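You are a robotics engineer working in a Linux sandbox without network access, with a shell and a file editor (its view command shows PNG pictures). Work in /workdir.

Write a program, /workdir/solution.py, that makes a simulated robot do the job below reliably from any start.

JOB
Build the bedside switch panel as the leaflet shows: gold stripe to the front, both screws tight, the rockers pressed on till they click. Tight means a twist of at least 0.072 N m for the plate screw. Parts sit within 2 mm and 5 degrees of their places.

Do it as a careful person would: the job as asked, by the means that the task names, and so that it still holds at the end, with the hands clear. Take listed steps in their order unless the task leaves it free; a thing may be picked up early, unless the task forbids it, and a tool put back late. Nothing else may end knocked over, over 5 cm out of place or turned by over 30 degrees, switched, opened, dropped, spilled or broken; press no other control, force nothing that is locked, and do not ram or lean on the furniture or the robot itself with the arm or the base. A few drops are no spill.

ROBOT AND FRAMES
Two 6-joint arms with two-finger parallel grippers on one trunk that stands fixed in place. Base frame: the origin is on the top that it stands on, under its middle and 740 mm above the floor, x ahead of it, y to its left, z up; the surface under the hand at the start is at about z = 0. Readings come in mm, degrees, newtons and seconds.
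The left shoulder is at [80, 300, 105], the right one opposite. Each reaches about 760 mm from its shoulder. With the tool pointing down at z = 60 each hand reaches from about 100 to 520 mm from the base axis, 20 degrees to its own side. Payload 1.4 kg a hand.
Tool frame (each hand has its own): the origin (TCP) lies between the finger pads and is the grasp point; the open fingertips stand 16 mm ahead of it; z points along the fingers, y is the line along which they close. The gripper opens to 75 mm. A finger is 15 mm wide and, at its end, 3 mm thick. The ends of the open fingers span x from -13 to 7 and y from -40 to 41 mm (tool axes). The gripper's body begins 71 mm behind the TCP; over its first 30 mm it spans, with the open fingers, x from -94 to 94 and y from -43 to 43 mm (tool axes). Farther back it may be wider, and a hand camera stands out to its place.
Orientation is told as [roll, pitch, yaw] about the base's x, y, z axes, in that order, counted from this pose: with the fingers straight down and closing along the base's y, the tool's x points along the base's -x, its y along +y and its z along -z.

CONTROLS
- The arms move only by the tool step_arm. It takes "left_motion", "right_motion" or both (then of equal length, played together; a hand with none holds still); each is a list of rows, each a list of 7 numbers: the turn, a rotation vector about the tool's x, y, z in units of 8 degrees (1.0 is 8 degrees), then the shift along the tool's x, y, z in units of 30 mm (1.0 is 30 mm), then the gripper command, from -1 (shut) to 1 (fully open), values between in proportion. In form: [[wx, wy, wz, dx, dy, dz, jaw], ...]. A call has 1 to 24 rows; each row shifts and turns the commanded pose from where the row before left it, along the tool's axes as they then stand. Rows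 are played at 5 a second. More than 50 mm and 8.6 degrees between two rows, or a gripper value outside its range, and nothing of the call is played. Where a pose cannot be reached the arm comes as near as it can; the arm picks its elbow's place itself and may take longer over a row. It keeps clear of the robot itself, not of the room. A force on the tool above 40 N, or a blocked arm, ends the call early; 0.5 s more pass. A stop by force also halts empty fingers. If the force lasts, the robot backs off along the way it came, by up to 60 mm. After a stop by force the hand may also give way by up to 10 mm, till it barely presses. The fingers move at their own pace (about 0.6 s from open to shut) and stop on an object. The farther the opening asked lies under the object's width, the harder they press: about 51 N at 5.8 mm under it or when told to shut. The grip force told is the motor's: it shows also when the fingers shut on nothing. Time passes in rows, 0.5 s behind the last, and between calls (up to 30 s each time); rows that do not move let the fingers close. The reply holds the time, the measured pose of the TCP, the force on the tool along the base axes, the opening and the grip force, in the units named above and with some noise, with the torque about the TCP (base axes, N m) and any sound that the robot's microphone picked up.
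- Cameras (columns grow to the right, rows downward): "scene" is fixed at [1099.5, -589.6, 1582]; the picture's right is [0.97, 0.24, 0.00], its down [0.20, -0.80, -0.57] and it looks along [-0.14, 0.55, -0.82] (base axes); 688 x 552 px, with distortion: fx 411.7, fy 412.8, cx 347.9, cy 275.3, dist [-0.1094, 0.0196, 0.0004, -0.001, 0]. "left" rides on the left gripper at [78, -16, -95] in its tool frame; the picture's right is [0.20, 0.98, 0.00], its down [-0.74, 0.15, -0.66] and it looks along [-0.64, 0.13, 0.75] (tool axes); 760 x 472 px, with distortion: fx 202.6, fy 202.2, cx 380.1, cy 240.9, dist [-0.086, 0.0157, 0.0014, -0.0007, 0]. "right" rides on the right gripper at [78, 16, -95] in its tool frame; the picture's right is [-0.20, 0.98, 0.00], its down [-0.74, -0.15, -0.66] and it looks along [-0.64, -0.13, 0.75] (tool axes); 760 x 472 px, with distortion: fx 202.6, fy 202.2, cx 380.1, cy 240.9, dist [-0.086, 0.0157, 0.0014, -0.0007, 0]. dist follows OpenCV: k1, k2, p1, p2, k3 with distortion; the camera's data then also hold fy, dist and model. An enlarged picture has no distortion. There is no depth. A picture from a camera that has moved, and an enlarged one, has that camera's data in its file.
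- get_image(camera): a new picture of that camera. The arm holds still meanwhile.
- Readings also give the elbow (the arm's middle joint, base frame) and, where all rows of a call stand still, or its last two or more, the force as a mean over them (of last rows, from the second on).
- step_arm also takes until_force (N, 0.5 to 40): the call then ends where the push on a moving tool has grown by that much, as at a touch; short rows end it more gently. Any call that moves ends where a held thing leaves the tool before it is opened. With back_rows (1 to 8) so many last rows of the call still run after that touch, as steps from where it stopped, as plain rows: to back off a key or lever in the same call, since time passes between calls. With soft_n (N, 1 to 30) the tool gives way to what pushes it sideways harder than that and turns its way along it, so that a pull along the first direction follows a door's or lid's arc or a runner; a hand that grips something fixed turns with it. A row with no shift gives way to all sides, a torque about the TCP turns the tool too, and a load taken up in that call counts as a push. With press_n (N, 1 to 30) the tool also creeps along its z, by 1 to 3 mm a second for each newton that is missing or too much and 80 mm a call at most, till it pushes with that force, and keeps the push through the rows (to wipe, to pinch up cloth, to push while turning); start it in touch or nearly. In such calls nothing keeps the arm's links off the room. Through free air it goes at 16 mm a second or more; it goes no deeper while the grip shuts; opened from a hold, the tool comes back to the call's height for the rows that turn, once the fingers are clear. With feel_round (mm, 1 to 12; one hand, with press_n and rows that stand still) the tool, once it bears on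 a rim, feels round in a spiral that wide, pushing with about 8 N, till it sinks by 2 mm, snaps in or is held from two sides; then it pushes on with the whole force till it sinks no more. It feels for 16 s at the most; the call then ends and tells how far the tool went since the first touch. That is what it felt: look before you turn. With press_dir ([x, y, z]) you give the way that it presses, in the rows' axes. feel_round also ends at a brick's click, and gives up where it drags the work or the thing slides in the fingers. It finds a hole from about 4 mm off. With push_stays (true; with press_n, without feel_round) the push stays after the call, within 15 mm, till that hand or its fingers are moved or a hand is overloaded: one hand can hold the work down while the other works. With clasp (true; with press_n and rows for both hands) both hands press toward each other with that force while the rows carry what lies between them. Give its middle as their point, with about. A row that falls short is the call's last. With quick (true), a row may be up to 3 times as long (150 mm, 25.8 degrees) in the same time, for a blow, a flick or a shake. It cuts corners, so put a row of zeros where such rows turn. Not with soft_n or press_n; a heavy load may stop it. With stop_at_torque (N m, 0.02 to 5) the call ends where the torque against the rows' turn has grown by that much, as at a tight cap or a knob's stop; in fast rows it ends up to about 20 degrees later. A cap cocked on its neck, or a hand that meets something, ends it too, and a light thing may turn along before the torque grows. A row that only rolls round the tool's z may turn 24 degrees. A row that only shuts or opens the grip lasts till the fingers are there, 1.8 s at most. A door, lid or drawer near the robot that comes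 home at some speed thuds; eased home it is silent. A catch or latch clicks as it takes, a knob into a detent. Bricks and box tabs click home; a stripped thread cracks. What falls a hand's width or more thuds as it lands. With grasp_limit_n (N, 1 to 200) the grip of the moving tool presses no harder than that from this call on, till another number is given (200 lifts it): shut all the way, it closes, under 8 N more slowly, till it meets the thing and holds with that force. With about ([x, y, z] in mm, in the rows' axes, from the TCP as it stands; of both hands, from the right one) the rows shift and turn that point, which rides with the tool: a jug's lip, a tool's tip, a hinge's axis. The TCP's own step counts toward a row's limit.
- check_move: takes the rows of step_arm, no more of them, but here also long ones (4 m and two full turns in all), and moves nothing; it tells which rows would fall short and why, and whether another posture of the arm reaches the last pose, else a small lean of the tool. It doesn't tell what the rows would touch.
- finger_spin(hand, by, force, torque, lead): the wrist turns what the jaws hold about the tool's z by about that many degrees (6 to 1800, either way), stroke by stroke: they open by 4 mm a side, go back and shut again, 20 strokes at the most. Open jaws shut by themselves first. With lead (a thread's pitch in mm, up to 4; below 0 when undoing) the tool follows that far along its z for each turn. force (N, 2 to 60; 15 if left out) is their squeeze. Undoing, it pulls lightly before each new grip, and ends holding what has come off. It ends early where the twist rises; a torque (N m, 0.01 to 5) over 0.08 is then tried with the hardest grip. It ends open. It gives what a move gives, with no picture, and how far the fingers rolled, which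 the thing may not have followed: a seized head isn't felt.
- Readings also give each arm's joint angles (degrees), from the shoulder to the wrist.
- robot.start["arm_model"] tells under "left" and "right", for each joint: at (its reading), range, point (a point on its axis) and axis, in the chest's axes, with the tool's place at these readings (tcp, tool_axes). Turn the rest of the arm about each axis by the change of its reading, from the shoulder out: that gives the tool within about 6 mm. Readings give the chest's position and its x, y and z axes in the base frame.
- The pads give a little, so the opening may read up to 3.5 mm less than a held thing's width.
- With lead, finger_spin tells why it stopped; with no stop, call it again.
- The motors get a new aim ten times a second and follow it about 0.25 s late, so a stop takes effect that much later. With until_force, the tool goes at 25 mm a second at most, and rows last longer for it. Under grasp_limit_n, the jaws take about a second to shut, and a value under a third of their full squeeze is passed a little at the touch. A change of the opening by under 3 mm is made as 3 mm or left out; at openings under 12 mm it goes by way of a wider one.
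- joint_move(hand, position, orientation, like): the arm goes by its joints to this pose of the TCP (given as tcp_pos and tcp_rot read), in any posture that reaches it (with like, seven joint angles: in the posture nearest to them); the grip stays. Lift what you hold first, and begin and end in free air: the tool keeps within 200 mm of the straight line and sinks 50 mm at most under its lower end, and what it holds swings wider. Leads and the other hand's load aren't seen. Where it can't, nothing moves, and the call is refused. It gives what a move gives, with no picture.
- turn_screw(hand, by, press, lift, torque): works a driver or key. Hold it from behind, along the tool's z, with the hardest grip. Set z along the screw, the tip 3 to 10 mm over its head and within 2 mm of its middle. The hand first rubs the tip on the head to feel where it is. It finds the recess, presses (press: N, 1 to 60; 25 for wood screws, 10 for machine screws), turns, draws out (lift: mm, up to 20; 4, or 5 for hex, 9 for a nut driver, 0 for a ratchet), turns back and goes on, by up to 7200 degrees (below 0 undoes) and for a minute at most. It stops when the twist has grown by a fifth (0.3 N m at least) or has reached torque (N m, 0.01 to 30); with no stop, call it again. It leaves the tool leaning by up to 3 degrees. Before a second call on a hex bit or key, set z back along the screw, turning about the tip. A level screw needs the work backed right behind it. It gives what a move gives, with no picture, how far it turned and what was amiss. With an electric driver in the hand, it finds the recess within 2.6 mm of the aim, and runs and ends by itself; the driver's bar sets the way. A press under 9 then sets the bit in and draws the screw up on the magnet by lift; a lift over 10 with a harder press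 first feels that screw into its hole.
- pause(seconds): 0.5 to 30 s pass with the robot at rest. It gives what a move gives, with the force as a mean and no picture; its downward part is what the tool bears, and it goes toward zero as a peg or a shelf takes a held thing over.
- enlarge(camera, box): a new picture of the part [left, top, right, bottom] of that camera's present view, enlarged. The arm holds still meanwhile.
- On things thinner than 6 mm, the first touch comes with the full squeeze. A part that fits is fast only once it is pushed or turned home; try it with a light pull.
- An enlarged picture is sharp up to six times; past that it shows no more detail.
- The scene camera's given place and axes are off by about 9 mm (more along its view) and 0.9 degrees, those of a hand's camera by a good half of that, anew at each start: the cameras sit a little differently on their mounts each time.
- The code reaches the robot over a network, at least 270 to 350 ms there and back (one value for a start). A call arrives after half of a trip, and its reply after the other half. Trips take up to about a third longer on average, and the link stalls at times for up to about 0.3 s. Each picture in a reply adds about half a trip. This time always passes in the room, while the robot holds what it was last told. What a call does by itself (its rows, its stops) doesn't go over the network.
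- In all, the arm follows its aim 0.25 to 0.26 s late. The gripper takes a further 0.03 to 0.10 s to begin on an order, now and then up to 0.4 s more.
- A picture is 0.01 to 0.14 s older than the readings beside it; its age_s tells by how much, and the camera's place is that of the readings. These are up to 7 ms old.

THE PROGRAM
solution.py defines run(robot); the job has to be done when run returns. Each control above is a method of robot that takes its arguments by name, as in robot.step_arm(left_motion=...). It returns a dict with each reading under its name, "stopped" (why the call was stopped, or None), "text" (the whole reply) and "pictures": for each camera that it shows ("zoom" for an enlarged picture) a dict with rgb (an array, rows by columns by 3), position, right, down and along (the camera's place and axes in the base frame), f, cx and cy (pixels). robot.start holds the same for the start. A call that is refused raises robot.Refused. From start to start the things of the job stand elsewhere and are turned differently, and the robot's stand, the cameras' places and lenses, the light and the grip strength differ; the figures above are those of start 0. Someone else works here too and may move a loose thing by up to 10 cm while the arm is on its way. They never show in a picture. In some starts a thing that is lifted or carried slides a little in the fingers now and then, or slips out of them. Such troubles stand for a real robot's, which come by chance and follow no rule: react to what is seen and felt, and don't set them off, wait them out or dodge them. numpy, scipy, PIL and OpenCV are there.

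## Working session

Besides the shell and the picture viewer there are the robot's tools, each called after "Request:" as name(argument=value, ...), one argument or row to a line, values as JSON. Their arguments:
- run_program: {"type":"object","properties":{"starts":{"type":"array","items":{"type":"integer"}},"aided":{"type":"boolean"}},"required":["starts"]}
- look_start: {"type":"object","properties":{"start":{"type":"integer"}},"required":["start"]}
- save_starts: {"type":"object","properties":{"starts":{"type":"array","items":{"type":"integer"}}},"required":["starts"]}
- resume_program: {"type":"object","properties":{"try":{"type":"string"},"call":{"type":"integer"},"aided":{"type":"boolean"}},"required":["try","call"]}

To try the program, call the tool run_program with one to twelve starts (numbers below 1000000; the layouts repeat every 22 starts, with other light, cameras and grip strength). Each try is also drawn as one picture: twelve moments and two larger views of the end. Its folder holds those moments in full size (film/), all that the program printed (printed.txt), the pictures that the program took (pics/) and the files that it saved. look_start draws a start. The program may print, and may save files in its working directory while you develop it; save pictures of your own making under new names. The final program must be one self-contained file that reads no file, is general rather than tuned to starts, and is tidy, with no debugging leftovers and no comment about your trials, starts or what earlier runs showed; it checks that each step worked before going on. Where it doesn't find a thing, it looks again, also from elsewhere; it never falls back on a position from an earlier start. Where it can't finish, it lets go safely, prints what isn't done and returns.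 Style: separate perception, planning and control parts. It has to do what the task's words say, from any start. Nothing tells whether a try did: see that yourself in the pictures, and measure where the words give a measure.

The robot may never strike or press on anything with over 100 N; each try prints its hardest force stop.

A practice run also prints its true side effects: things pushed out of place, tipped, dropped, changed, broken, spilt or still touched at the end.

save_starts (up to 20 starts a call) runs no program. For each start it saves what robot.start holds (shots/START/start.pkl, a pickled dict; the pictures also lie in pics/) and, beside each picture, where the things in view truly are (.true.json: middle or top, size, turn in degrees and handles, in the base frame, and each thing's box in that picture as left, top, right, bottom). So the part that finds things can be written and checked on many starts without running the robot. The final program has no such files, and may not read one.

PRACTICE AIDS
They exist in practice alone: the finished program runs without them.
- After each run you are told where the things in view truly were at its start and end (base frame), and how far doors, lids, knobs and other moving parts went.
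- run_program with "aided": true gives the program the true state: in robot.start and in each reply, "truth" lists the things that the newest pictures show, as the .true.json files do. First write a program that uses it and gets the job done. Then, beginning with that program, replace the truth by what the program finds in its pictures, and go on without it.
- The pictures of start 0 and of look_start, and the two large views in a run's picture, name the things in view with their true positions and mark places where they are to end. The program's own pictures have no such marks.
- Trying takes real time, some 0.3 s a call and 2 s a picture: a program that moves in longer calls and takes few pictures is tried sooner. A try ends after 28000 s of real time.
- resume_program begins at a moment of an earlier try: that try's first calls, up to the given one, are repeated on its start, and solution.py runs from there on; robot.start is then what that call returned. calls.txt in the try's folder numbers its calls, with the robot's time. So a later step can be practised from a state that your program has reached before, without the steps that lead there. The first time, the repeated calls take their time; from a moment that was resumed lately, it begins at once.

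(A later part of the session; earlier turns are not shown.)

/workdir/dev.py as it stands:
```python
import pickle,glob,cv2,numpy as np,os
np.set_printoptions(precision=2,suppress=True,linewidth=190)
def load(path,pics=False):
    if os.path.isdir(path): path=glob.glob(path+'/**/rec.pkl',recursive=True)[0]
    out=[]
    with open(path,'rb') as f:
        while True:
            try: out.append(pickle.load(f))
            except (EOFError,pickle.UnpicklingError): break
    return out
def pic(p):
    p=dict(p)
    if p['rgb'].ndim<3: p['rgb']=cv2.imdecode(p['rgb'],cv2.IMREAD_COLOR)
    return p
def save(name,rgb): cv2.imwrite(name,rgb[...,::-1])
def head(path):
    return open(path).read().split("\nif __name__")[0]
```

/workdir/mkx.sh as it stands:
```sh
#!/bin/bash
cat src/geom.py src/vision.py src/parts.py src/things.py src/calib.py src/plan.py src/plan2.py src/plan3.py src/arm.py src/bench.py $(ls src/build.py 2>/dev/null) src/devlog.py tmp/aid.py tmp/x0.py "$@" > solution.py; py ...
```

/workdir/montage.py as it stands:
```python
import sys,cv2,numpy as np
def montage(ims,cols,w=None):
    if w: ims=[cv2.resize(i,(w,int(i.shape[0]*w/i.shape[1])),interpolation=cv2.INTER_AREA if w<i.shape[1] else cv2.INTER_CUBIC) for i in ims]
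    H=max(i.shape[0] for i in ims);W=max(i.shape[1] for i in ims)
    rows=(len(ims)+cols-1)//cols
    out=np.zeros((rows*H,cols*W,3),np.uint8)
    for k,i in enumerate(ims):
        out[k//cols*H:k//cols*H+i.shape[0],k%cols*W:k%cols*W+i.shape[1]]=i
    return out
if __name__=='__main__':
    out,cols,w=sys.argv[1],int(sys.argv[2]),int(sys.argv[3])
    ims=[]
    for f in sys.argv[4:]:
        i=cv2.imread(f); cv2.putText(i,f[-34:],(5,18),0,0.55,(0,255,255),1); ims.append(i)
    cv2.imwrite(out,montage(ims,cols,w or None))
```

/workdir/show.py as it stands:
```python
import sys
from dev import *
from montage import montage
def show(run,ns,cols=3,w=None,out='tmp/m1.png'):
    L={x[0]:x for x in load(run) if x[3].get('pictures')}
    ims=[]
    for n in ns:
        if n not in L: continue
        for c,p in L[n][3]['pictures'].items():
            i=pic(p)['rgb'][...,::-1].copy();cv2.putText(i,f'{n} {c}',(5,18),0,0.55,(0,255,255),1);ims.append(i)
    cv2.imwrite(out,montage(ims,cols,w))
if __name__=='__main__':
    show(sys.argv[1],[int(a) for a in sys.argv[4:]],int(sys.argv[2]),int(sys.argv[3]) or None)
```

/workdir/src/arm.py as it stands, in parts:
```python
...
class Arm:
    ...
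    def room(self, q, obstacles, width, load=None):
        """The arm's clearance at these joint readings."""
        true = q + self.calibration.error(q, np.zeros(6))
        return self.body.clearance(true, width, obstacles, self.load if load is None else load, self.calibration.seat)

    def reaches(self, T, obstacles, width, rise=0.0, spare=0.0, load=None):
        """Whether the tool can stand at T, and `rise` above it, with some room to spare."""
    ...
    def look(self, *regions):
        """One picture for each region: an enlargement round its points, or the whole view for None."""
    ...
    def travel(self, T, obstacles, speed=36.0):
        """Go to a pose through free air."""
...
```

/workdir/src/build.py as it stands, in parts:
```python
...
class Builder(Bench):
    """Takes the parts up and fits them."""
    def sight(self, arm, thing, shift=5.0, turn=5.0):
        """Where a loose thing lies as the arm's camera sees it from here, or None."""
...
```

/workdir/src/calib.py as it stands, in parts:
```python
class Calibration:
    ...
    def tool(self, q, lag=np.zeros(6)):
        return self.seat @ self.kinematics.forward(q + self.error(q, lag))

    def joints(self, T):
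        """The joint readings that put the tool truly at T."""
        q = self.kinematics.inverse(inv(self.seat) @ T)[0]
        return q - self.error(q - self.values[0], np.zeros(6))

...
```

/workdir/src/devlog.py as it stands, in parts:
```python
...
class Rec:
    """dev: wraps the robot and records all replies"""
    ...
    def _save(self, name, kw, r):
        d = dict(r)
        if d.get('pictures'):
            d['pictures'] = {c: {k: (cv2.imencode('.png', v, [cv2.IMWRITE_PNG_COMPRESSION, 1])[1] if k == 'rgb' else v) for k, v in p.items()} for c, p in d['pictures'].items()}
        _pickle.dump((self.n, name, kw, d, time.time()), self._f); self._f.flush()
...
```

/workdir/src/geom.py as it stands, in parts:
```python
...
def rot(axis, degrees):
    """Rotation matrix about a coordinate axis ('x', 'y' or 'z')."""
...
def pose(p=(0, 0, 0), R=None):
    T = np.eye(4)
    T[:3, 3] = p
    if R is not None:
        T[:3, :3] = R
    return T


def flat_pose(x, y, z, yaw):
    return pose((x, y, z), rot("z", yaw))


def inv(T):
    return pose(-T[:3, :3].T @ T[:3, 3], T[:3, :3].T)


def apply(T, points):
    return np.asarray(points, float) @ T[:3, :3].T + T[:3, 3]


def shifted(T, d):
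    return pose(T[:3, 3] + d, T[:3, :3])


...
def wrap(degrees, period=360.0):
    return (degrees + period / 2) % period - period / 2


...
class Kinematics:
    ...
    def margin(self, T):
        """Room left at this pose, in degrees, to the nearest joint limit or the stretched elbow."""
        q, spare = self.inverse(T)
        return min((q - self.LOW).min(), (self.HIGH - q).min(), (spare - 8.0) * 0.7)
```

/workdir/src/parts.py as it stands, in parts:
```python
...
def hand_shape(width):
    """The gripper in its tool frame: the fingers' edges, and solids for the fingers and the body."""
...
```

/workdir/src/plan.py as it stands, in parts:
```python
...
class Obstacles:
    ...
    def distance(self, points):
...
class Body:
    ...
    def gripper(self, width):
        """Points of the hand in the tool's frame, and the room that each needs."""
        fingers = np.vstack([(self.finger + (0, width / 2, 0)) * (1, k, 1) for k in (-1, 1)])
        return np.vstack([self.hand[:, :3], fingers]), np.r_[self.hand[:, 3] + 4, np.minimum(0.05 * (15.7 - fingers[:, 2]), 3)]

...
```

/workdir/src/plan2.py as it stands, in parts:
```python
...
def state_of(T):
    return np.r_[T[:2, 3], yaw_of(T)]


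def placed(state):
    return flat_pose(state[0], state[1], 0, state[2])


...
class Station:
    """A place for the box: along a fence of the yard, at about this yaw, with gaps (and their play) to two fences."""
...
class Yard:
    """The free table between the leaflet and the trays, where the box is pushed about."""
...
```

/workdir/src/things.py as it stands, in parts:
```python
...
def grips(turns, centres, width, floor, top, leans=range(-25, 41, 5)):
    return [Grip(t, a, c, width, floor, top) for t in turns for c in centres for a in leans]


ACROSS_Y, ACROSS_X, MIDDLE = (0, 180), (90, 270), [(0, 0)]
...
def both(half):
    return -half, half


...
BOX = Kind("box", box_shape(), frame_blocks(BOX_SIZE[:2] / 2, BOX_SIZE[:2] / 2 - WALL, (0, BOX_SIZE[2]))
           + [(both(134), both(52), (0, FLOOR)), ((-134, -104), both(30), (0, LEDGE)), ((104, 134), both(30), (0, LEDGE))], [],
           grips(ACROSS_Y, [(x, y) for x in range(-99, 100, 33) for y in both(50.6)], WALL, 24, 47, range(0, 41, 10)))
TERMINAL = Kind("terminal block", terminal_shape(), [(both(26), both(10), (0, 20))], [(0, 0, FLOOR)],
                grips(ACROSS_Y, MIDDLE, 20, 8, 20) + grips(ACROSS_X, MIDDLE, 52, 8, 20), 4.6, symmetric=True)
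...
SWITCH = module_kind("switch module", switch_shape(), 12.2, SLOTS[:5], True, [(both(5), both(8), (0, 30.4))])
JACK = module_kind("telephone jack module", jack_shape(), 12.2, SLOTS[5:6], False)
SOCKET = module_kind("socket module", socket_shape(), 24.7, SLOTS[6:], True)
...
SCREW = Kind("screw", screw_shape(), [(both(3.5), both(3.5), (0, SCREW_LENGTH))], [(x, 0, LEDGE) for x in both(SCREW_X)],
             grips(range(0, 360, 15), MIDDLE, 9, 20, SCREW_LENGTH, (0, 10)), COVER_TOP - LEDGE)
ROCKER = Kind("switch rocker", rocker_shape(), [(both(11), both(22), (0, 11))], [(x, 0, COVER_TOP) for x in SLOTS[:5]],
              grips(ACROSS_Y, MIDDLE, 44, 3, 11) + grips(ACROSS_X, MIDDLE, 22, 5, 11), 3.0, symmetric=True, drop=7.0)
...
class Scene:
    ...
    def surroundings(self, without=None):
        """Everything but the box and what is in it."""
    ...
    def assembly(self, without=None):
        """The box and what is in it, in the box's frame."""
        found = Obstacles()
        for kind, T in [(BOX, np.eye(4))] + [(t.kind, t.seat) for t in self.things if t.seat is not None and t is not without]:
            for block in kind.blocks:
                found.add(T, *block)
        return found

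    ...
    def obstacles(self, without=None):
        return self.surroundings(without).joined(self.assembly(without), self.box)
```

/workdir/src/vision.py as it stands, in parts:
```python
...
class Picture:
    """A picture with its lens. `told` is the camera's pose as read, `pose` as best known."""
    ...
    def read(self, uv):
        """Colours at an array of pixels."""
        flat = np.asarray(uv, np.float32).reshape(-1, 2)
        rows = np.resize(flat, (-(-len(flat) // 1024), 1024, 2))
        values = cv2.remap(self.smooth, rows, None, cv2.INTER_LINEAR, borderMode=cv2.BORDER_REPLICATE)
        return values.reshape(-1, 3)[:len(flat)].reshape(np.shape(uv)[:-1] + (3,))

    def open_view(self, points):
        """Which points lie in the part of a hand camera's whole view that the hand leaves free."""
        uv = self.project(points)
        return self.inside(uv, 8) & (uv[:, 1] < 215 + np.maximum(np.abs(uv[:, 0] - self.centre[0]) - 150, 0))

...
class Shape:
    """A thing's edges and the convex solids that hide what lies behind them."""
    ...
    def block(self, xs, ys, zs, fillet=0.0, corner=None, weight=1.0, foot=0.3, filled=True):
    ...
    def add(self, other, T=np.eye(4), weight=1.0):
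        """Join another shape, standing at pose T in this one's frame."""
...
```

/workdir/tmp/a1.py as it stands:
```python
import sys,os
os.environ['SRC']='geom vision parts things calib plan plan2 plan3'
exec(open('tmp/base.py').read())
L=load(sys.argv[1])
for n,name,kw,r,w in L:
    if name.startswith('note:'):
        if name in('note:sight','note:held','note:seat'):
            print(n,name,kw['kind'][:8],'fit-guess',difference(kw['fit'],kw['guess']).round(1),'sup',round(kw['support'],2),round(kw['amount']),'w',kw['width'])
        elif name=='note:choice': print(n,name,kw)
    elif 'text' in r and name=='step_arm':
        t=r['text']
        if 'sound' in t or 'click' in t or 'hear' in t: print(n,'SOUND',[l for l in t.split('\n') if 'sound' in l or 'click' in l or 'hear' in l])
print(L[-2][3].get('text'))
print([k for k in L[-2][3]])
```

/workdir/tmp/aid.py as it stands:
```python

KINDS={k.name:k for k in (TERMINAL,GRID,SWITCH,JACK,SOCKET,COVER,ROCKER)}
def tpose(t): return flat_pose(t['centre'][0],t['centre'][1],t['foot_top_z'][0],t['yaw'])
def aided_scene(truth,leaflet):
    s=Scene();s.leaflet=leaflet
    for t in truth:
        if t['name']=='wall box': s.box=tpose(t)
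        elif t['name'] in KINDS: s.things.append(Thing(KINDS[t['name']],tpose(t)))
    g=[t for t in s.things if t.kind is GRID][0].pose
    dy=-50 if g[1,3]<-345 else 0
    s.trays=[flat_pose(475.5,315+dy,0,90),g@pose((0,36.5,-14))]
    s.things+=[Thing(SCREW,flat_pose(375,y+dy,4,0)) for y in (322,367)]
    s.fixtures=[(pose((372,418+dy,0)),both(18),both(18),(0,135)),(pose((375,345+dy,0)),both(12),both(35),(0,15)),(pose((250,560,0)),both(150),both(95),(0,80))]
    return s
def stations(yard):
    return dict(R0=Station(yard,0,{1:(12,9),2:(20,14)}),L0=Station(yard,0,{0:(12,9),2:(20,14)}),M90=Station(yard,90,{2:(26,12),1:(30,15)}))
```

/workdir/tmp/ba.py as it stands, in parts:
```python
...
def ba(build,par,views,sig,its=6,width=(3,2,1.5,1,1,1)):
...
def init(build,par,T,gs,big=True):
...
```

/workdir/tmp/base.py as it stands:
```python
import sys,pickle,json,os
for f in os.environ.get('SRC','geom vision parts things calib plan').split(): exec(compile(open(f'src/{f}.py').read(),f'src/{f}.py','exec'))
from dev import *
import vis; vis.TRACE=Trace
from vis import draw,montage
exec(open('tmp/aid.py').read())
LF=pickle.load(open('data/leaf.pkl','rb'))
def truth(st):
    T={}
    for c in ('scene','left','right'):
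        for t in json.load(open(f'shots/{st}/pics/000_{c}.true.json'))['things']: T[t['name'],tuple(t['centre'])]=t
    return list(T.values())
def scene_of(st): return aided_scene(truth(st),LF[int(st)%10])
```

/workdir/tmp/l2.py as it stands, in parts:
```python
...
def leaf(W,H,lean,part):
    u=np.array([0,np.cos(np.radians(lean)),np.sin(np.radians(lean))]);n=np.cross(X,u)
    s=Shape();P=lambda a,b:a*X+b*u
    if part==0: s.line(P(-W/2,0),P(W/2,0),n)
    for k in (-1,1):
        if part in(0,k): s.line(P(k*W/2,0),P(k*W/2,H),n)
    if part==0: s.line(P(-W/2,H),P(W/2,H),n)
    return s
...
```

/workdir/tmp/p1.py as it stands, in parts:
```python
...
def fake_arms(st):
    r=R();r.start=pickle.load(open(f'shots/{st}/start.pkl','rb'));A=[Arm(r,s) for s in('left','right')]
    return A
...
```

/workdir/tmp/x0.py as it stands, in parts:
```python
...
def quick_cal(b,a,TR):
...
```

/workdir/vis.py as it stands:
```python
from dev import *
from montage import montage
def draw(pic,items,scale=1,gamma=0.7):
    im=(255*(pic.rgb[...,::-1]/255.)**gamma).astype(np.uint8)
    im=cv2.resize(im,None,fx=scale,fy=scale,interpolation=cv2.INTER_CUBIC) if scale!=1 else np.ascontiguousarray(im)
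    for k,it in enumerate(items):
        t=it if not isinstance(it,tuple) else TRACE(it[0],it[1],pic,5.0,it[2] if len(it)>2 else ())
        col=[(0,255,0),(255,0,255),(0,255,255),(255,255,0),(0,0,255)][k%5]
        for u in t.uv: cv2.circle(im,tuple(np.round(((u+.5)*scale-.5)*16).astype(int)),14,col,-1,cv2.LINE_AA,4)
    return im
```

View /workdir/tmp/m1.png

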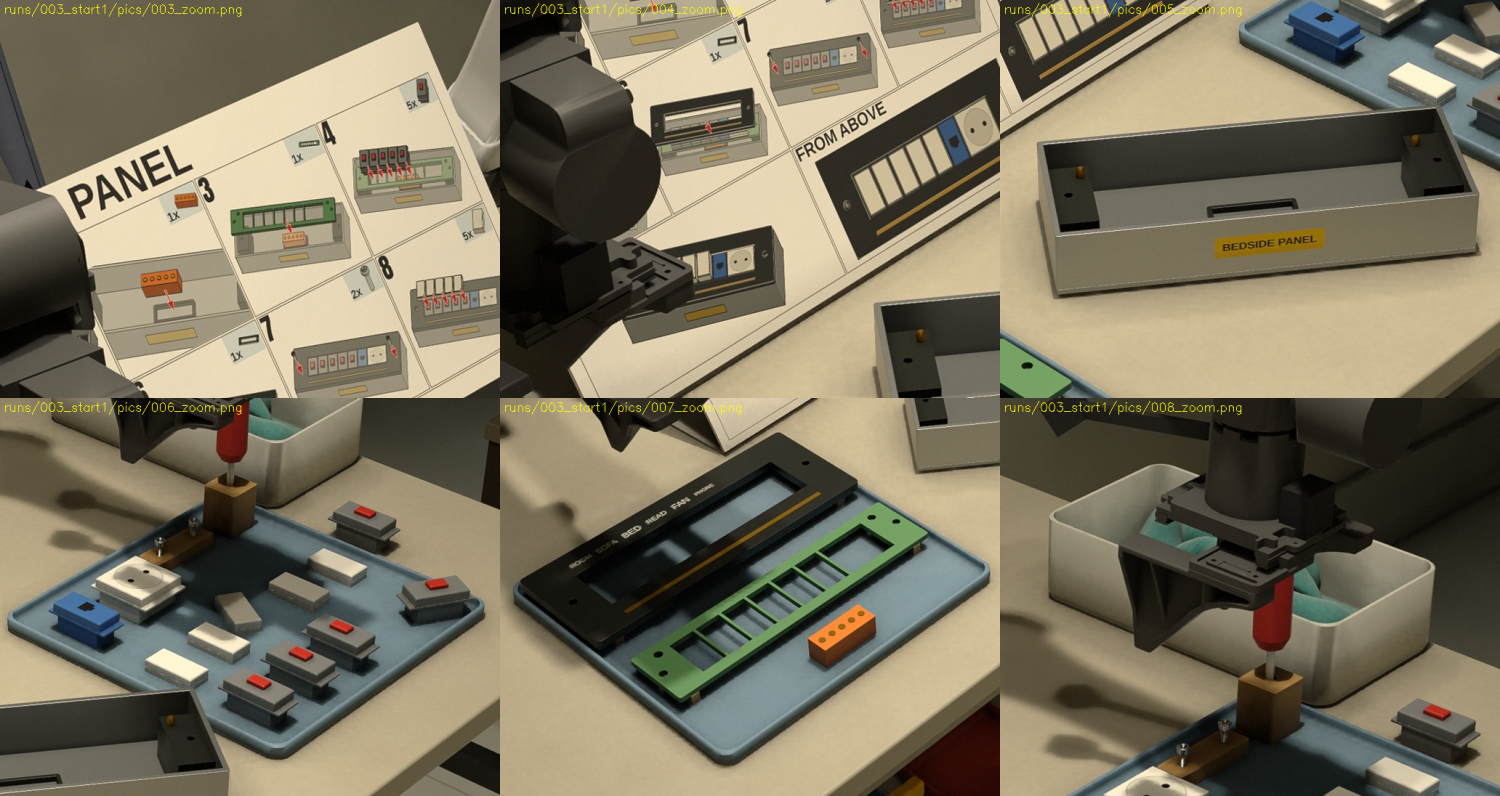

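```bash
cd /workdir; cat tmp/p1.py | head -20; cat tmp/h1.py; python3 -c "
import pickle;LF=pickle.load(open('data/leaf.pkl','rb'))
import numpy as np
for k in range(10): print(k,LF[k][:2,3].round(),np.degrees(np.arctan2(LF[k][1,0],LF[k][0,0])).round(1))"; ls -la runs/015_start0/ck_129.pkl
```

```text
import os;os.environ['SRC']='geom vision parts things calib plan plan2 arm'
from dev import head;exec(head('tmp/base.py'))
class R: pass
def fake_arms(st):
    r=R();r.start=pickle.load(open(f'shots/{st}/start.pkl','rb'));A=[Arm(r,s) for s in('left','right')]
    return A
def can(yard,push):
    scene=yard.scene;pushes=yard.pushes;state=carried(state_of(scene.box),pushes.result[push]);last=flat_pose(*state[:2],0,state[2])
    before,around,assembly=scene.obstacles(),scene.surroundings(),scene.assembly()
    for arm,way,normals in yard.strokes(push):
        if arm.reaches(shifted(way[0],-8*normals[0]),before,0,rise=30,spare=1) and arm.reaches(way[-1],around.joined(assembly,shifted(last,5*normals[-1])),0,rise=30): return arm.side[0]
if __name__=='__main__':
  for st in sys.argv[1:]:
    s=scene_of(st);t0=time.time();yard=Yard(s,fake_arms(st));P=yard.pushes
    rng=np.random.default_rng(0)
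    for name,put in(((0,1),(TERMINAL,GRID)),((0,0),(SWITCH,JACK,SOCKET)),((90,2),(COVER,)),((0,0),())):
        miss=yard.station(*name);log='';t0=time.time();S0=S=state_of(s.box);barred=[]
        while miss(S)>1 and len(log)<80:
            p,n=yard.plan(S,miss,barred)
            if p is None: log+='FAIL';break
import os;os.environ['SRC']='geom vision parts things calib plan plan2 plan3 arm'
from dev import head;exec(head('tmp/p1.py').split('\n',1)[1])
for st in sys.argv[1:]:
    s=scene_of(st);A=fake_arms(st);yard=Yard(s,A);ST=stations(yard)
    for kind,i,a,name in [(TERMINAL,0,1,'R0'),(GRID,0,1,'R0')]+[(SWITCH,i,0,'L0') for i in range(5)]+[(JACK,0,0,'L0'),(SOCKET,0,0,'L0'),(COVER,0,1,'M90'),(SCREW,1,0,'M90'),(SCREW,0,0,'L0')]+[(ROCKER,i,0,'L0') for i in range(5)]:
        s.box=placed(ST[name].state);t=min([t for t in s.things if t.kind is kind and t.seat is None],key=lambda t:t.pose[1,3]);t0=time.time()
        c,p,f,S=Handling(s,A[a],t).choose(kind.seats[i],s.box)
        print(st,kind.name,i,round(c),p and (p.grip.turn,p.grip.lean,p.short),f and (f.turn,f.lean,state_of(S).round()),round(time.time()-t0,1));t.seat=kind.seats[i]
0 [299.  24.] 93.4
1 [309. -12.] 93.1
2 [300.  13.] 87.1
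3 [305.  -1.] 90.1
4 [298.  17.] 88.7
5 [307.  -5.] 89.5
6 [303.  -6.] 91.5
7 [305. -33.] 90.4
8 [307.   1.] 89.9
9 [303. -14.] 88.2
-rw-r--r-- 1 agent agent 10885765 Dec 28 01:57 runs/015_start0/ck_129.pkl
```

```bash
cd /workdir; cat > tmp/h2.py <<'EOF'
import os;os.environ['SRC']='geom vision parts things calib plan plan2 plan3 arm'
from dev import head;exec(head('tmp/p1.py').split('\n',1)[1])
G=grips((0,180),MIDDLE,20,8,20,range(0,56,5))+grips((90,270),MIDDLE,52,8,20,range(0,56,5))
for st in sys.argv[1:]:
    s=scene_of(st);A=fake_arms(st);a=A[1];yard=Yard(s,A);ST=stations(yard)
    t=[t for t in s.things if t.kind is TERMINAL][0];around=s.surroundings(t);ins=s.assembly()
    print('start',st,'R0',ST['R0'].state.round(),'leaf',state_of(s.leaflet).round())
    for g2 in(6,20,34):
      for g1 in (3,12,21):
        S=Station(yard,0,{1:(g1,9),2:(g2,14)});B=placed(S.state);out=[]
        for g in G:
            if g.turn in(180,90): continue
            for turn in(0,180):
                T=B@TERMINAL.seats[0]@pose(R=rot('z',turn))@g.pose
                pts,rad=a.body.gripper(g.width+4)
                ci=(ins.distance(apply(inv(B)@T,pts))-rad).min()
                for rise in(0,):
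                    q=a.calibration.joints(T);m=min(a.kinematics.margin(T),a.kinematics.margin(shifted(T,50*Z)));c=a.room(q,around,g.width+4)
                    if m>2 and ci>0 and c>-6: out.append(f'{"y" if g.turn==0 else "x"}{turn//180}:{g.lean}({c:.0f},{m:.0f})')
        print(' ',g2,g1,S.state[:2].round(),' '.join(out))
EOF
./py tmp/h2.py 1 7 9
```

```text
start 1 R0 [ 472. -112.    0.] leaf [309. -12.  93.]
  6 3 [ 459. -120.] y0:25(-5,41) y0:30(5,48) x1:30(-4,25) x1:35(1,27) x1:40(5,30) x1:45(-3,32)
  6 12 [ 458. -112.] y0:30(2,48) x1:35(-2,28) x1:40(3,31) x1:45(-3,34)
  6 21 [ 458. -102.] y0:30(-1,47) x1:35(-5,29) x1:40(-0,32) x1:45(-3,35)
  20 3 [ 473. -120.] y0:30(-2,47) x1:30(-4,23) x1:35(0,25) x1:40(4,28) x1:45(-3,30)
  20 12 [ 472. -112.] y0:30(-5,47) x1:35(-3,26) x1:40(2,29) x1:45(-3,31)
  20 21 [ 472. -102.] x1:35(-5,26) x1:40(-1,30) x1:45(-3,33)
  34 3 [ 487. -120.] x1:30(-5,20) x1:35(-0,23) x1:40(4,25) x1:45(2,28)
  34 12 [ 486. -112.] x1:35(-3,23) x1:40(1,26) x1:45(1,29)
  34 21 [ 486. -102.] x1:35(-6,24) x1:40(-1,27) x1:45(1,30)
start 7 R0 [ 464. -147.   -3.] leaf [305. -33.  90.]
  6 3 [ 450. -155.] y0:30(1,50) x1:35(-3,29) x1:40(1,31) x1:45(-3,33)
  6 12 [ 450. -146.] y0:30(-2,49) x1:35(-5,29) x1:40(-1,32) x1:45(-3,34)
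  6 21 [ 449. -137.] y0:30(-4,49) x1:40(-4,33) x1:45(-3,35)
  20 3 [ 464. -156.] y0:30(-5,49) x1:35(-3,27) x1:40(1,29) x1:45(-3,31)
  20 12 [ 464. -147.] x1:35(-5,28) x1:40(-1,30) x1:45(-3,32)
  20 21 [ 463. -138.] x1:40(-4,31) x1:45(-3,33)
  34 3 [ 478. -157.] x1:35(-3,25) x1:40(1,27) x1:45(-3,29)
  34 12 [ 478. -148.] x1:35(-6,25) x1:40(-2,28) x1:45(-3,30)
  34 21 [ 477. -139.] x1:40(-4,29) x1:45(-3,31)
start 9 R0 [460. -95.   4.] leaf [303. -14.  88.]
  6 3 [ 445. -105.] y0:25(-3,42) y0:30(4,49) x0:0(-0,10) x0:5(-5,8) x1:20(-5,19) x1:25(0,22) x1:30(5,24) x1:35(9,27) x1:40(8,29) x1:45(-3,31)
  6 12 [446. -96.] y0:30(-0,49) x0:0(-3,9) x1:25(-3,22) x1:30(2,25) x1:35(6,27) x1:40(8,30) x1:45(-3,32)
  6 21 [446. -87.] y0:30(-4,48) x0:0(-6,8) x1:25(-5,22) x1:30(-1,25) x1:35(4,28) x1:40(8,30) x1:45(-3,33)
  20 3 [ 459. -104.] y0:30(-1,48) x0:0(-1,11) x0:5(-6,7) x1:20(-6,17) x1:25(-1,20) x1:30(4,22) x1:35(8,24) x1:40(8,27) x1:45(-3,29)
  20 12 [460. -95.] y0:30(-5,48) x0:0(-4,10) x1:25(-4,20) x1:30(1,22) x1:35(5,25) x1:40(8,27) x1:45(-3,30)
  20 21 [460. -86.] x1:30(-2,23) x1:35(3,25) x1:40(7,28) x1:45(-3,31)
  34 3 [ 473. -103.] y0:30(-5,47) x0:0(-1,8) x1:25(-2,17) x1:30(3,20) x1:35(7,22) x1:40(10,24) x1:45(-1,27)
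  34 12 [474. -94.] x0:0(-4,7) x1:25(-4,17) x1:30(0,20) x1:35(5,22) x1:40(9,25) x1:45(-1,27)
  34 21 [474. -85.] x1:30(-2,20) x1:35(2,23) x1:40(6,26) x1:45(-0,28)
```

```bash
cd /workdir; cat runs/015_start0/printed.txt; cat > tmp/a2.py <<'EOF'
import sys,os
os.environ['SRC']='geom vision parts things calib plan plan2 plan3'
exec(open('tmp/base.py').read())
KINDS['screw']=SCREW
def overlay(run,ns,cols=3,w=500,out='tmp/m1.png'):
    L=load(run);P={x[0]:x for x in L if x[3].get('pictures')};ims=[]
    for n in ns:
        p=Picture(pic(list(P[n][3]['pictures'].values())[0]));items=[]
        for m,name,kw,r,_ in L:
            if m==n and name.startswith('note:') and 'camera' in kw:
                p.pose=kw['camera'];p.hidden_by=[(hand_shape(max(kw['width'],0)),kw['tool'])]
                k=KINDS.get(kw.get('kind'))
                if name in('note:sight','note:held','note:check'): items.append((k.shape,kw['fit']))
                elif name=='note:seat':
                    s=Shape().add(BOX.shape)
                    for nm,T in kw['inside']: s.add(KINDS[nm].shape,T)
                    items.append((s,kw['fit']@inv(kw['seat']),[(k.shape,kw['tool']@kw['held'])] if kw.get('held') is not None else []))
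                hand=(hand_shape(max(kw['width'],0)),kw['camera']@inv(kw['lens']) if 'lens' in kw else kw['tool'])
        im=draw(p,items,gamma=0.55);cv2.putText(im,str(n),(5,18),0,0.6,(0,255,255),2);ims.append(im)
    cv2.imwrite(out,montage(ims,cols,w))
if __name__=='__main__': overlay(sys.argv[1],[int(a) for a in sys.argv[4:]],int(sys.argv[2]),int(sys.argv[3]))
EOF
./py tmp/a2.py runs/015_start0 2 750 94 100 108 126
```

```text
leaflet [298.  25.  93.] 0.71
terminal block (270, 20, np.float64(0.0)) [ 0.2  2.5  6.3  0.1 -0.1 -0.4] [0.1 1.5 4. ] [0.4 1.  2.4] 48
grid frame (0, 0, np.float64(0.0)) [-0.4 -1.3  7.2 -0.4  0.5 -0.2] [ 0.3 -0.2 -0.2] [-0.4 -0.3 -0.1] 67
switch module (270, 20, np.float64(0.0)) [-0.5  0.3 18.8  0.  -0.2 -0. ] [-0.3  1.8  2.9] [-0.6  2.3  2.3] 107
switch module (270, 20, np.float64(7.0)) [ 0.7 -0.7 18.6 -0.4 -0.5 -0.3] [0.1 1.  6.9] [0.1 1.  6.9] 125
```

View /workdir/tmp/m1.png

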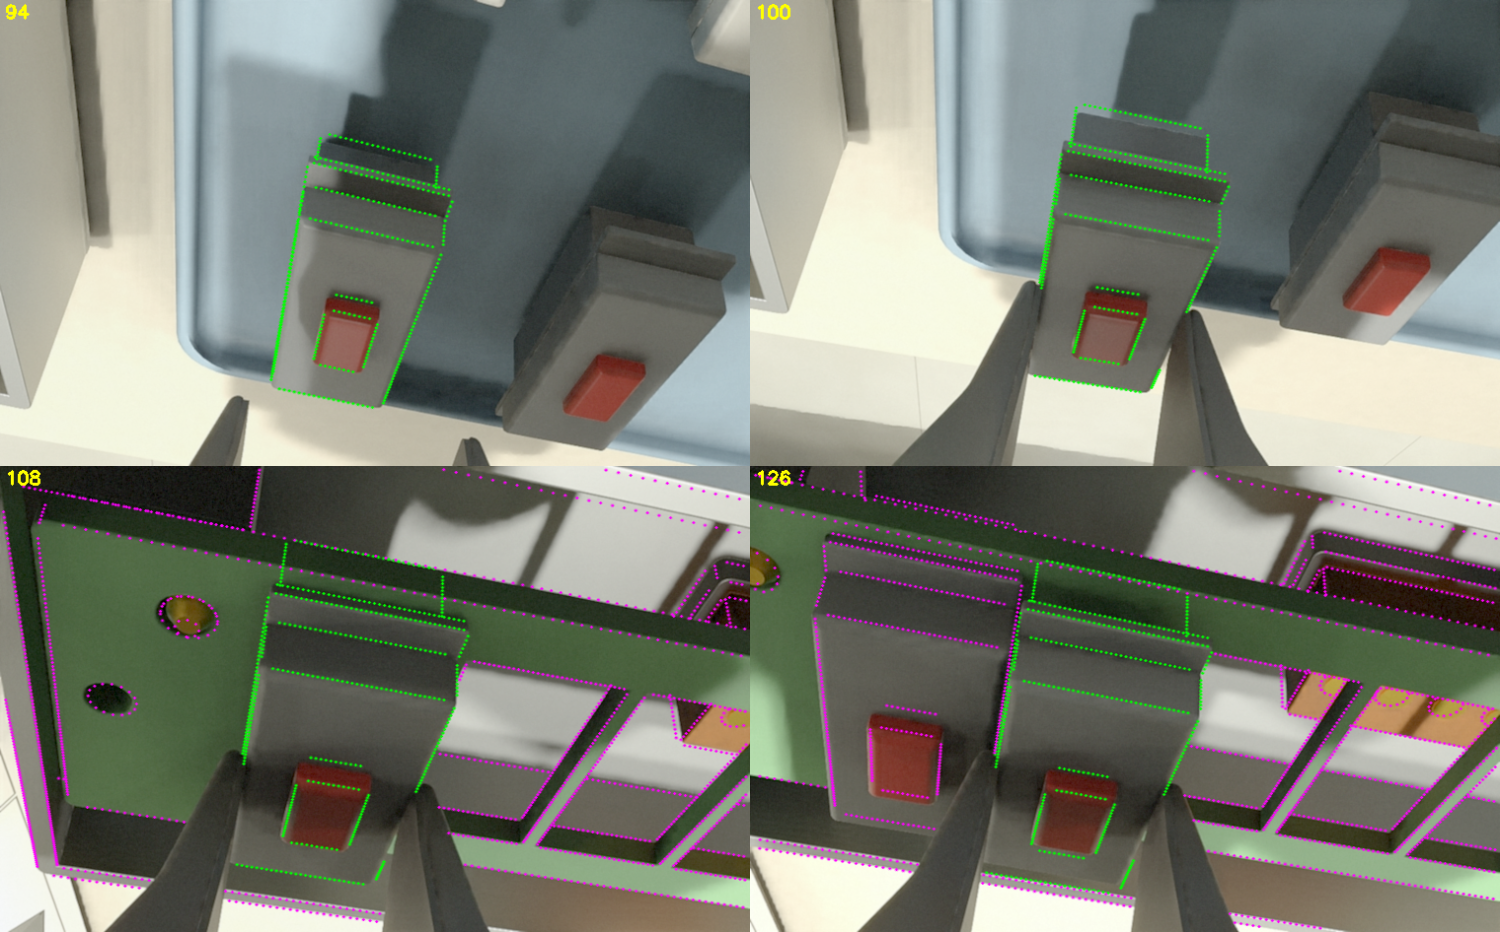

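```bash
cd /workdir; cat tmp/ba.py; grep -n "def module" -A14 tmp/pm.py | head -60; ./py - <<'EOF'
from dev import *
L=load('runs/015_start0')
for t in L[-1][3].get('truth',L[-2][3].get('truth')): print(t)
EOF
```

```text
import vis,sys
from vis import *
exec(open('src/geom.py').read());exec(open('src/vision.py').read());exec(open('tmp/pm.py').read())
vis.TRACE=Trace
def groups(run):
    out=[];last=None
    for x in load(run):
        if x[3].get('pictures') and x[0]>0:
            p=Picture(pic(list(x[3]['pictures'].values())[0]));p.n=x[0]
            if last is None or np.abs(p.told-last.told).max()>0.6 or np.abs(p.told-last.told)[:3,:3].max()>.003: out.append([])
            out[-1].append(p);last=p
    return out
def ba(build,par,views,sig,its=6,width=(3,2,1.5,1,1,1)):
    par=dict(par);p0=dict(par);names=list(par)
    for it in range(its):
        s=build(par);pert=[build(dict(par,**{n:par[n]+.02})) for n in names]
        K=len(names);N=K+6*len(views);H=np.zeros((N,N));g=np.zeros(N);w=width[min(it,len(width)-1)]
        for i,n in enumerate(names):
            k=sig.get(n,1.5)**-2;H[i,i]+=k;g[i]-=k*(par[n]-p0[n])
        for vi,v in enumerate(views):
            T=v['T'];idx=np.r_[:K,K+6*vi+np.arange(6)]
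            H[idx[K:],idx[K:]]+=0.01
            for p in v['pics']:
                t=Trace(s,T,p,4.0)
                if len(t.uv)<3: continue
                eye=apply(inv(T),p.pose[:3,3])
                Jn=np.einsum('ni,nij->nj',t.normal,t.motion(T[:3,3]))
                Jp=np.stack([dot(Jn[:,:3],apply(T,q.outline(t.index,t.fraction,eye)[0])-t.points)/.02 if len(q.edges)==len(s.edges) else 0*t.weight for q in pert],1)
                off,st=t.peaks(int(2.5*w)+1)
                b=st*np.exp(-.5*(off/w)**2);b/=b.sum(1,keepdims=True)+.3
                tr=t.weight*b.sum(1)/(3*w*w);tg=(b*off).sum(1)/(b.sum(1)+1e-9)
                J=np.c_[Jp,Jn];H[np.ix_(idx,idx)]+=J.T@(J*tr[:,None]);g[idx]+=J.T@(tr*tg)
        d=np.linalg.solve(H,g)*1.4;sd=np.sqrt(np.diag(np.linalg.inv(H)))
        for i,n in enumerate(names): par[n]+=d[i]
        for vi,v in enumerate(views): v['T']=nudged(v['T'],d[K+6*vi:K+6*vi+6])
    print(' '.join(f'{n}={par[n]:.2f}({sd[i]:.2f})' for i,n in enumerate(names)))
    return par
def init(build,par,T,gs,big=True):
    views=[];s=build(par)
    for g in gs:
        pics=[p for p in g if not p.dist.any() and len(Trace(s,T,p).uv)>20]
        if not pics: continue
        if big:
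            wide=[p for p in g if p.dist.any()]
            off=lattice(x=(21,3),y=(21,3),z=(12,4),yaw=(4,2),roll=(3,3),pitch=(3,3))
            sc=score_offsets(s,T,wide,off,2.5)
            fs=[refine(s,refine(s,nudged(T,off[i]),wide,[20]*3+[5]*3,widths=(4,4,3,2,1)).pose,pics,[20]*3+[5]*3,widths=(6,4,3,2,1)) for i in best_apart(off,sc,4,np.r_[4,4,4,2,2,2])]
            f=max(fs,key=lambda f:f.support)
        else:
            f=locate(s,T,pics,lattice(x=(16,1),y=(16,1),z=(8,2),yaw=(4,2)),1.0,[20]*3+[3]*3)
            f=refine(s,f.pose,pics,[20]*3+[3]*3,widths=(5,4,3,2,1))
        print([p.n for p in pics],round(f.support,2),difference(f.pose,T))
        views.append(dict(pics=pics,T=f.pose,sup=f.support))
    return views
def sheet(build,par,views,ns,out='tmp/m1.png',cols=3):
    s=build(par);ims=[draw(p,[(s,v['T'])]) for v in views for p in v['pics'] if p.n in ns]
    cv2.imwrite(out,montage(ims,cols,660))
{'name': 'wall box', 'centre': [449.0, 106.0, 24.0], 'size': [269.0, 105.0, 47.0], 'yaw': -1.0, 'tilt': 0, 'foot_top_z': [0.0, 47.0]}
{'name': 'grid frame', 'centre': [448.0, 105.0, 43.0], 'size': [256.0, 60.0, 5.0], 'yaw': -1.0, 'tilt': 0, 'foot_top_z': [40.0, 45.0]}
{'name': 'switch module', 'centre': [360.0, 107.0, 44.0], 'size': [24.0, 56.0, 30.0], 'yaw': -1.0, 'tilt': 0, 'foot_top_z': [29.0, 60.0]}
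{'name': 'switch module', 'centre': [386.0, 107.0, 44.0], 'size': [24.0, 56.0, 30.0], 'yaw': -2.0, 'tilt': 0, 'foot_top_z': [29.0, 60.0]}
{'name': 'cover plate', 'centre': [407.0, -312.0, 18.0], 'size': [269.0, 105.0, 8.0], 'yaw': 91.0, 'tilt': 0, 'foot_top_z': [14.0, 22.0]}
{'name': 'switch module', 'centre': [478.0, 486.0, 15.0], 'size': [24.0, 56.0, 30.0], 'yaw': -157.0, 'tilt': 0, 'foot_top_z': [0.0, 31.0]}
{'name': 'switch module', 'centre': [563.0, 367.0, 19.0], 'size': [24.0, 56.0, 30.0], 'yaw': 90.0, 'tilt': 0, 'foot_top_z': [4.0, 35.0]}
{'name': 'switch module', 'centre': [563.0, 419.0, 19.0], 'size': [24.0, 56.0, 30.0], 'yaw': 90.0, 'tilt': 0, 'foot_top_z': [4.0, 35.0]}
{'name': 'terminal block', 'centre': [449.0, 105.0, 16.0], 'size': [52.0, 20.0, 20.0], 'yaw': 179.0, 'tilt': 0, 'foot_top_z': [6.0, 26.0]}
{'name': 'telephone jack module', 'centre': [400.0, 207.0, 17.0], 'size': [24.0, 56.0, 26.0], 'yaw': 90.0, 'tilt': 0, 'foot_top_z': [4.0, 31.0]}
{'name': 'socket module', 'centre': [400.0, 270.0, 17.0], 'size': [49.0, 56.0, 26.0], 'yaw': 90.0, 'tilt': 0, 'foot_top_z': [4.0, 31.0]}
{'name': 'switch rocker', 'centre': [487.0, 211.0, 10.0], 'size': [22.0, 44.0, 11.0], 'yaw': 90.0, 'tilt': 0, 'foot_top_z': [4.0, 15.0]}
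{'name': 'switch rocker', 'centre': [487.0, 419.0, 10.0], 'size': [22.0, 44.0, 11.0], 'yaw': 90.0, 'tilt': 0, 'foot_top_z': [4.0, 15.0]}
{'name': 'switch rocker', 'centre': [487.0, 263.0, 10.0], 'size': [22.0, 44.0, 11.0], 'yaw': 90.0, 'tilt': 0, 'foot_top_z': [4.0, 15.0]}
{'name': 'switch rocker', 'centre': [487.0, 315.0, 10.0], 'size': [22.0, 44.0, 11.0], 'yaw': 90.0, 'tilt': 0, 'foot_top_z': [4.0, 15.0]}
{'name': 'switch rocker', 'centre': [487.0, 367.0, 10.0], 'size': [22.0, 44.0, 11.0], 'yaw': 90.0, 'tilt': 0, 'foot_top_z': [4.0, 15.0]}
```

```bash
cd /workdir; cat > tmp/b2.py <<'EOF'
import sys,os
os.environ['SRC']='geom vision parts things calib plan plan2 plan3'
from dev import head;exec(head('tmp/base.py'))
src=open('tmp/ba.py').read();exec(src[src.index('def ba('):src.index('def init(')])
def views_of(runs,kind,names=('note:sight','note:held'),skip=()):
    V=[]
    for run in runs:
        L=load(run);P={x[0]:x for x in L if x[3].get('pictures')}
        for m,name,kw,r,_ in L:
            if name in names and kw['kind']==kind and kw['support']>.4 and m not in skip:
                p=Picture(pic(list(P[m][3]['pictures'].values())[0]));p.pose=kw['camera'];p.hidden_by=[(hand_shape(max(kw['width'],0)),kw['tool'])];p.n=m
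                V.append(dict(pics=[p],T=kw['fit']))
    return V
def mod(p):
    s=Shape().block(both(p['lx']),both(p['ly']),(0,p['f0']),corner=.5,foot=.6)
    s.block(both(p['fx']),both(p['fy']),(p['f0'],p['f1']),foot=1)
    s.block(both(p['ux']),both(p['uy']),(p['f1'],p['top']),fillet=1,foot=.5)
    if 'bx' in p: s.block(both(p['bx']),both(p['by']),(p['top'],p['bt']),fillet=.8,foot=1)
    return s
def sheet(build,par,views,ns,cols=2,w=750):
    s=build(par);ims=[draw(p,[(s,v['T'])],gamma=.55) for v in views for p in v['pics'] if p.n in ns]
    cv2.imwrite('tmp/m1.png',montage(ims,cols,w))
if __name__=='__main__':
    V=views_of(['runs/015_start0'],'switch module',skip=(108,126))
    for v in V: v['T']=shifted(v['T'],1.5*Z)
    par=dict(lx=11,ly=20,f0=15.5,f1=17.5,fx=12.2,fy=28,ux=12.2,uy=23.5,top=26.5,bx=5,by=8,bt=30.5)
    par=ba(mod,par,V,dict(fy=.1,top=.1,bt=.2),10,(12,10,8,6,4,3,2,1.5,1,1))
    sheet(mod,par,V,(94,100,113,123))
EOF
./py tmp/b2.py
```

```text
lx=11.53(0.08) ly=17.08(0.32) f0=19.17(0.14) f1=19.18(0.14) fx=11.66(0.11) fy=27.97(0.10) ux=11.90(0.09) uy=23.38(0.09) top=26.48(0.09) bx=4.87(0.04) by=7.20(0.07) bt=30.68(0.11)
```

View /workdir/tmp/m1.png

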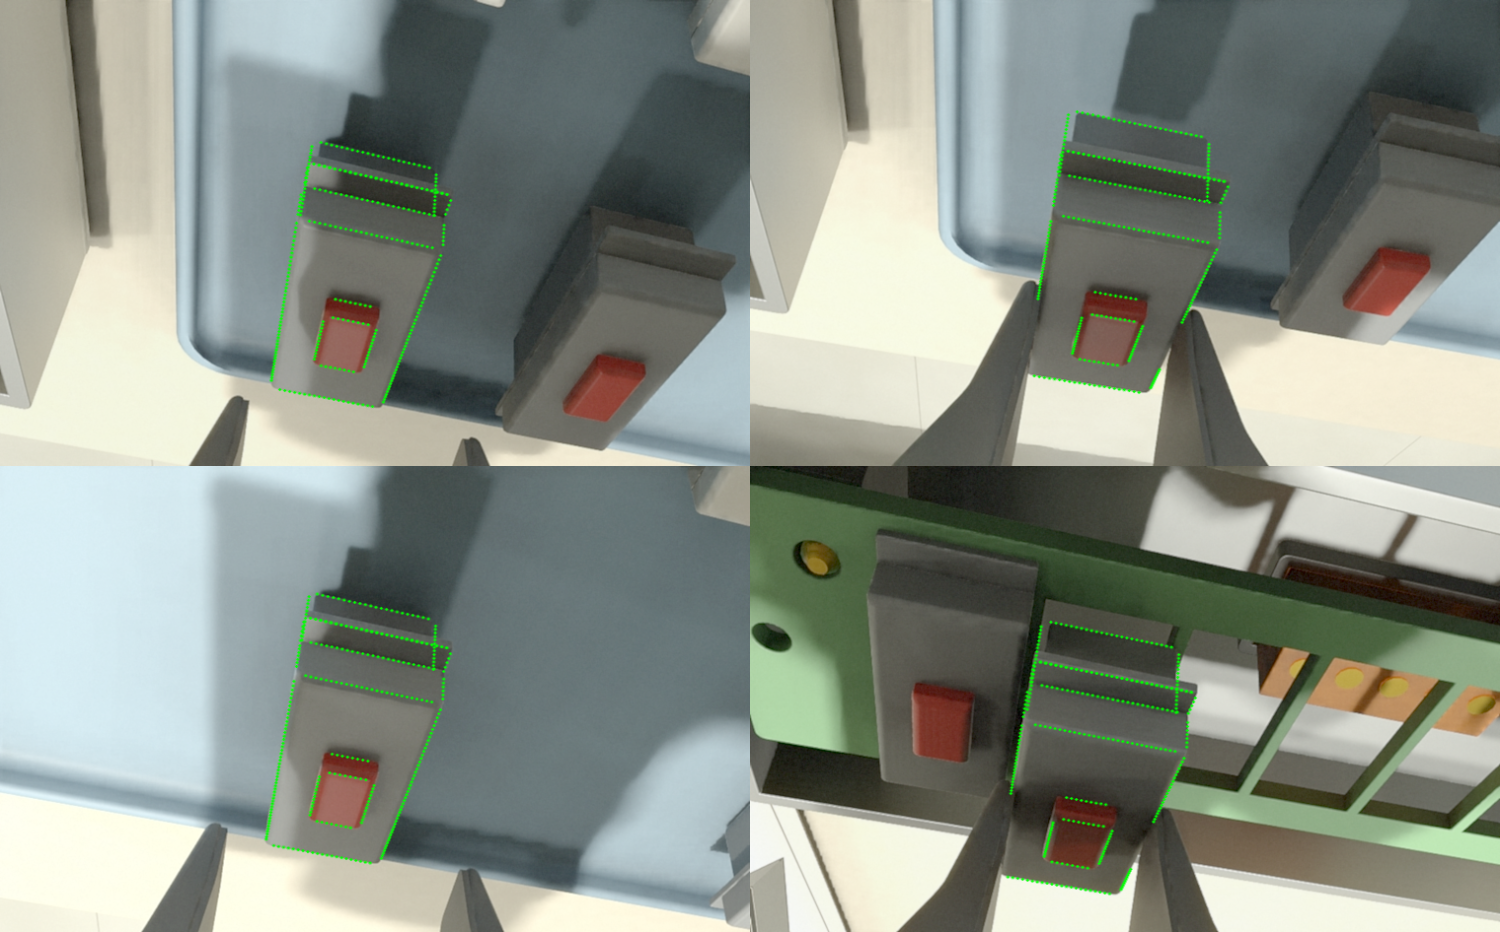

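```bash
cd /workdir
cat > tmp/x4.py <<'EOF'
def run(robot):
    robot=Rec(robot);b=Builder(robot);TR={t['name']:tpose(t) for t in robot.start['truth']}
    b.scene=aided_scene(robot.start['truth'],flat_pose(305,15,0,90));a=b.left;quick_cal(b,a,TR);sc=b.scene;ob=sc.obstacles();c=a.calibration
    for kind in (JACK,SOCKET,SWITCH,ROCKER,SCREW):
        th=min([t for t in sc.things if t.kind is kind],key=lambda t:t.pose[1,3]);mid=apply(th.pose,(0,0,14))
        got=[]
        for height in (25,33,42,75):
          for az in range(0,360,15):
            if len([g for g in got if g[0]==height])>=(1 if height==75 else 3) or any(abs(wrap(az-g[1]))<50 and height<70 for g in got): continue
            best=None
            for dist,roll,aim in itertools.product((120,150,190),range(0,360,30),(-33,-10,10)):
                R=rot('z',az)@rot('y',90+height);cam=pose(mid-dist*R[:,2],R@rot('z',roll)@rot('x',aim));T=cam@inv(c.lens)
                if T[2,3]>40 and T[2,2]<-.3 and a.kinematics.margin(T)>8:
                    a.frame.pose=cam
                    if a.frame.open_view(apply(th.pose,kind.corners)).all() and a.reaches(T,ob,75,spare=8): best=T;break
            if best is not None:
                try: a.travel(best,ob)
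                except Trouble: continue
                got.append((height,az));b.sight(a,th,7,4)
        print(kind.name,got)
    a.travel(tool((430,300,220),0,25),ob);a.look(apply(pose((372,400,0)),[(-50,-90,0),(50,60,0),(0,0,140)]))
    a.travel(tool((470,380,200),30,25),ob);a.look(apply(pose((372,400,0)),[(-50,-90,0),(50,60,0),(0,0,140)]))
EOF
./mkx.sh tmp/x4.py
```

```text
(no output)
```

Request:
run_program(
  starts=[0],
  aided=true,
)

```text
start 0: the program ran to its end; ended at 143 s after 58 calls; force stops 0; side effects: none; picture: runs/016_start0/film.png
truly, at the start (base frame, mm): wall box middle [473.0, -3.0, 24.0], turned -49.0 degrees; grid frame middle [519.0, -310.0, 17.0], turned 91.0 degrees; switch module middle [563.0, 211.0, 19.0], turned 90.0 degrees; switch module middle [563.0, 263.0, 19.0], turned 90.0 degrees; cover plate middle [407.0, -312.0, 18.0], turned 91.0 degrees; switch module middle [478.0, 486.0, 15.0], turned -157.0 degrees; switch module middle [563.0, 367.0, 19.0], turned 90.0 degrees; switch module middle [563.0, 419.0, 19.0], turned 90.0 degrees; terminal block middle [584.0, -309.0, 14.0], turned 91.0 degrees; telephone jack module middle [400.0, 207.0, 17.0], turned 90.0 degrees; socket module middle [400.0, 270.0, 17.0], turned 90.0 degrees; switch rocker middle [487.0, 211.0, 10.0], turned 90.0 degrees; switch rocker middle [487.0, 419.0, 10.0], turned 90.0 degrees; switch rocker middle [487.0, 263.0, 10.0], turned 90.0 degrees; switch rocker middle [487.0, 315.0, 10.0], turned 90.0 degrees; switch rocker middle [487.0, 367.0, 10.0], turned 90.0 degrees
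truly, at the end (base frame, mm): wall box middle [473.0, -3.0, 24.0], turned -49.0 degrees; grid frame middle [519.0, -310.0, 17.0], turned 91.0 degrees; switch module middle [563.0, 211.0, 19.0], turned 90.0 degrees; switch module middle [563.0, 263.0, 19.0], turned 90.0 degrees; cover plate middle [407.0, -312.0, 18.0], turned 91.0 degrees; switch module middle [478.0, 486.0, 15.0], turned -157.0 degrees; switch module middle [563.0, 367.0, 19.0], turned 90.0 degrees; switch module middle [563.0, 419.0, 19.0], turned 90.0 degrees; terminal block middle [584.0, -309.0, 14.0], turned 91.0 degrees; telephone jack module middle [400.0, 207.0, 17.0], turned 90.0 degrees; socket module middle [400.0, 270.0, 17.0], turned 90.0 degrees; switch rocker middle [487.0, 211.0, 10.0], turned 90.0 degrees; switch rocker middle [487.0, 419.0, 10.0], turned 90.0 degrees; switch rocker middle [487.0, 263.0, 10.0], turned 90.0 degrees; switch rocker middle [487.0, 315.0, 10.0], turned 90.0 degrees; switch rocker middle [487.0, 367.0, 10.0], turned 90.0 degrees
telephone jack module [(25, 30), (25, 285), (75, 0)]
socket module [(25, 0), (25, 60), (25, 300), (75, 0)]
switch module [(25, 0), (25, 285), (42, 60), (75, 0)]
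switch rocker [(25, 0), (25, 60), (25, 270), (75, 0)]
screw [(25, 0), (25, 60), (33, 300), (75, 0)]
```

```bash
cd /workdir; ./py show.py runs/016_start0 4 375 $(seq 12 60)
```

```text
(no output)
```

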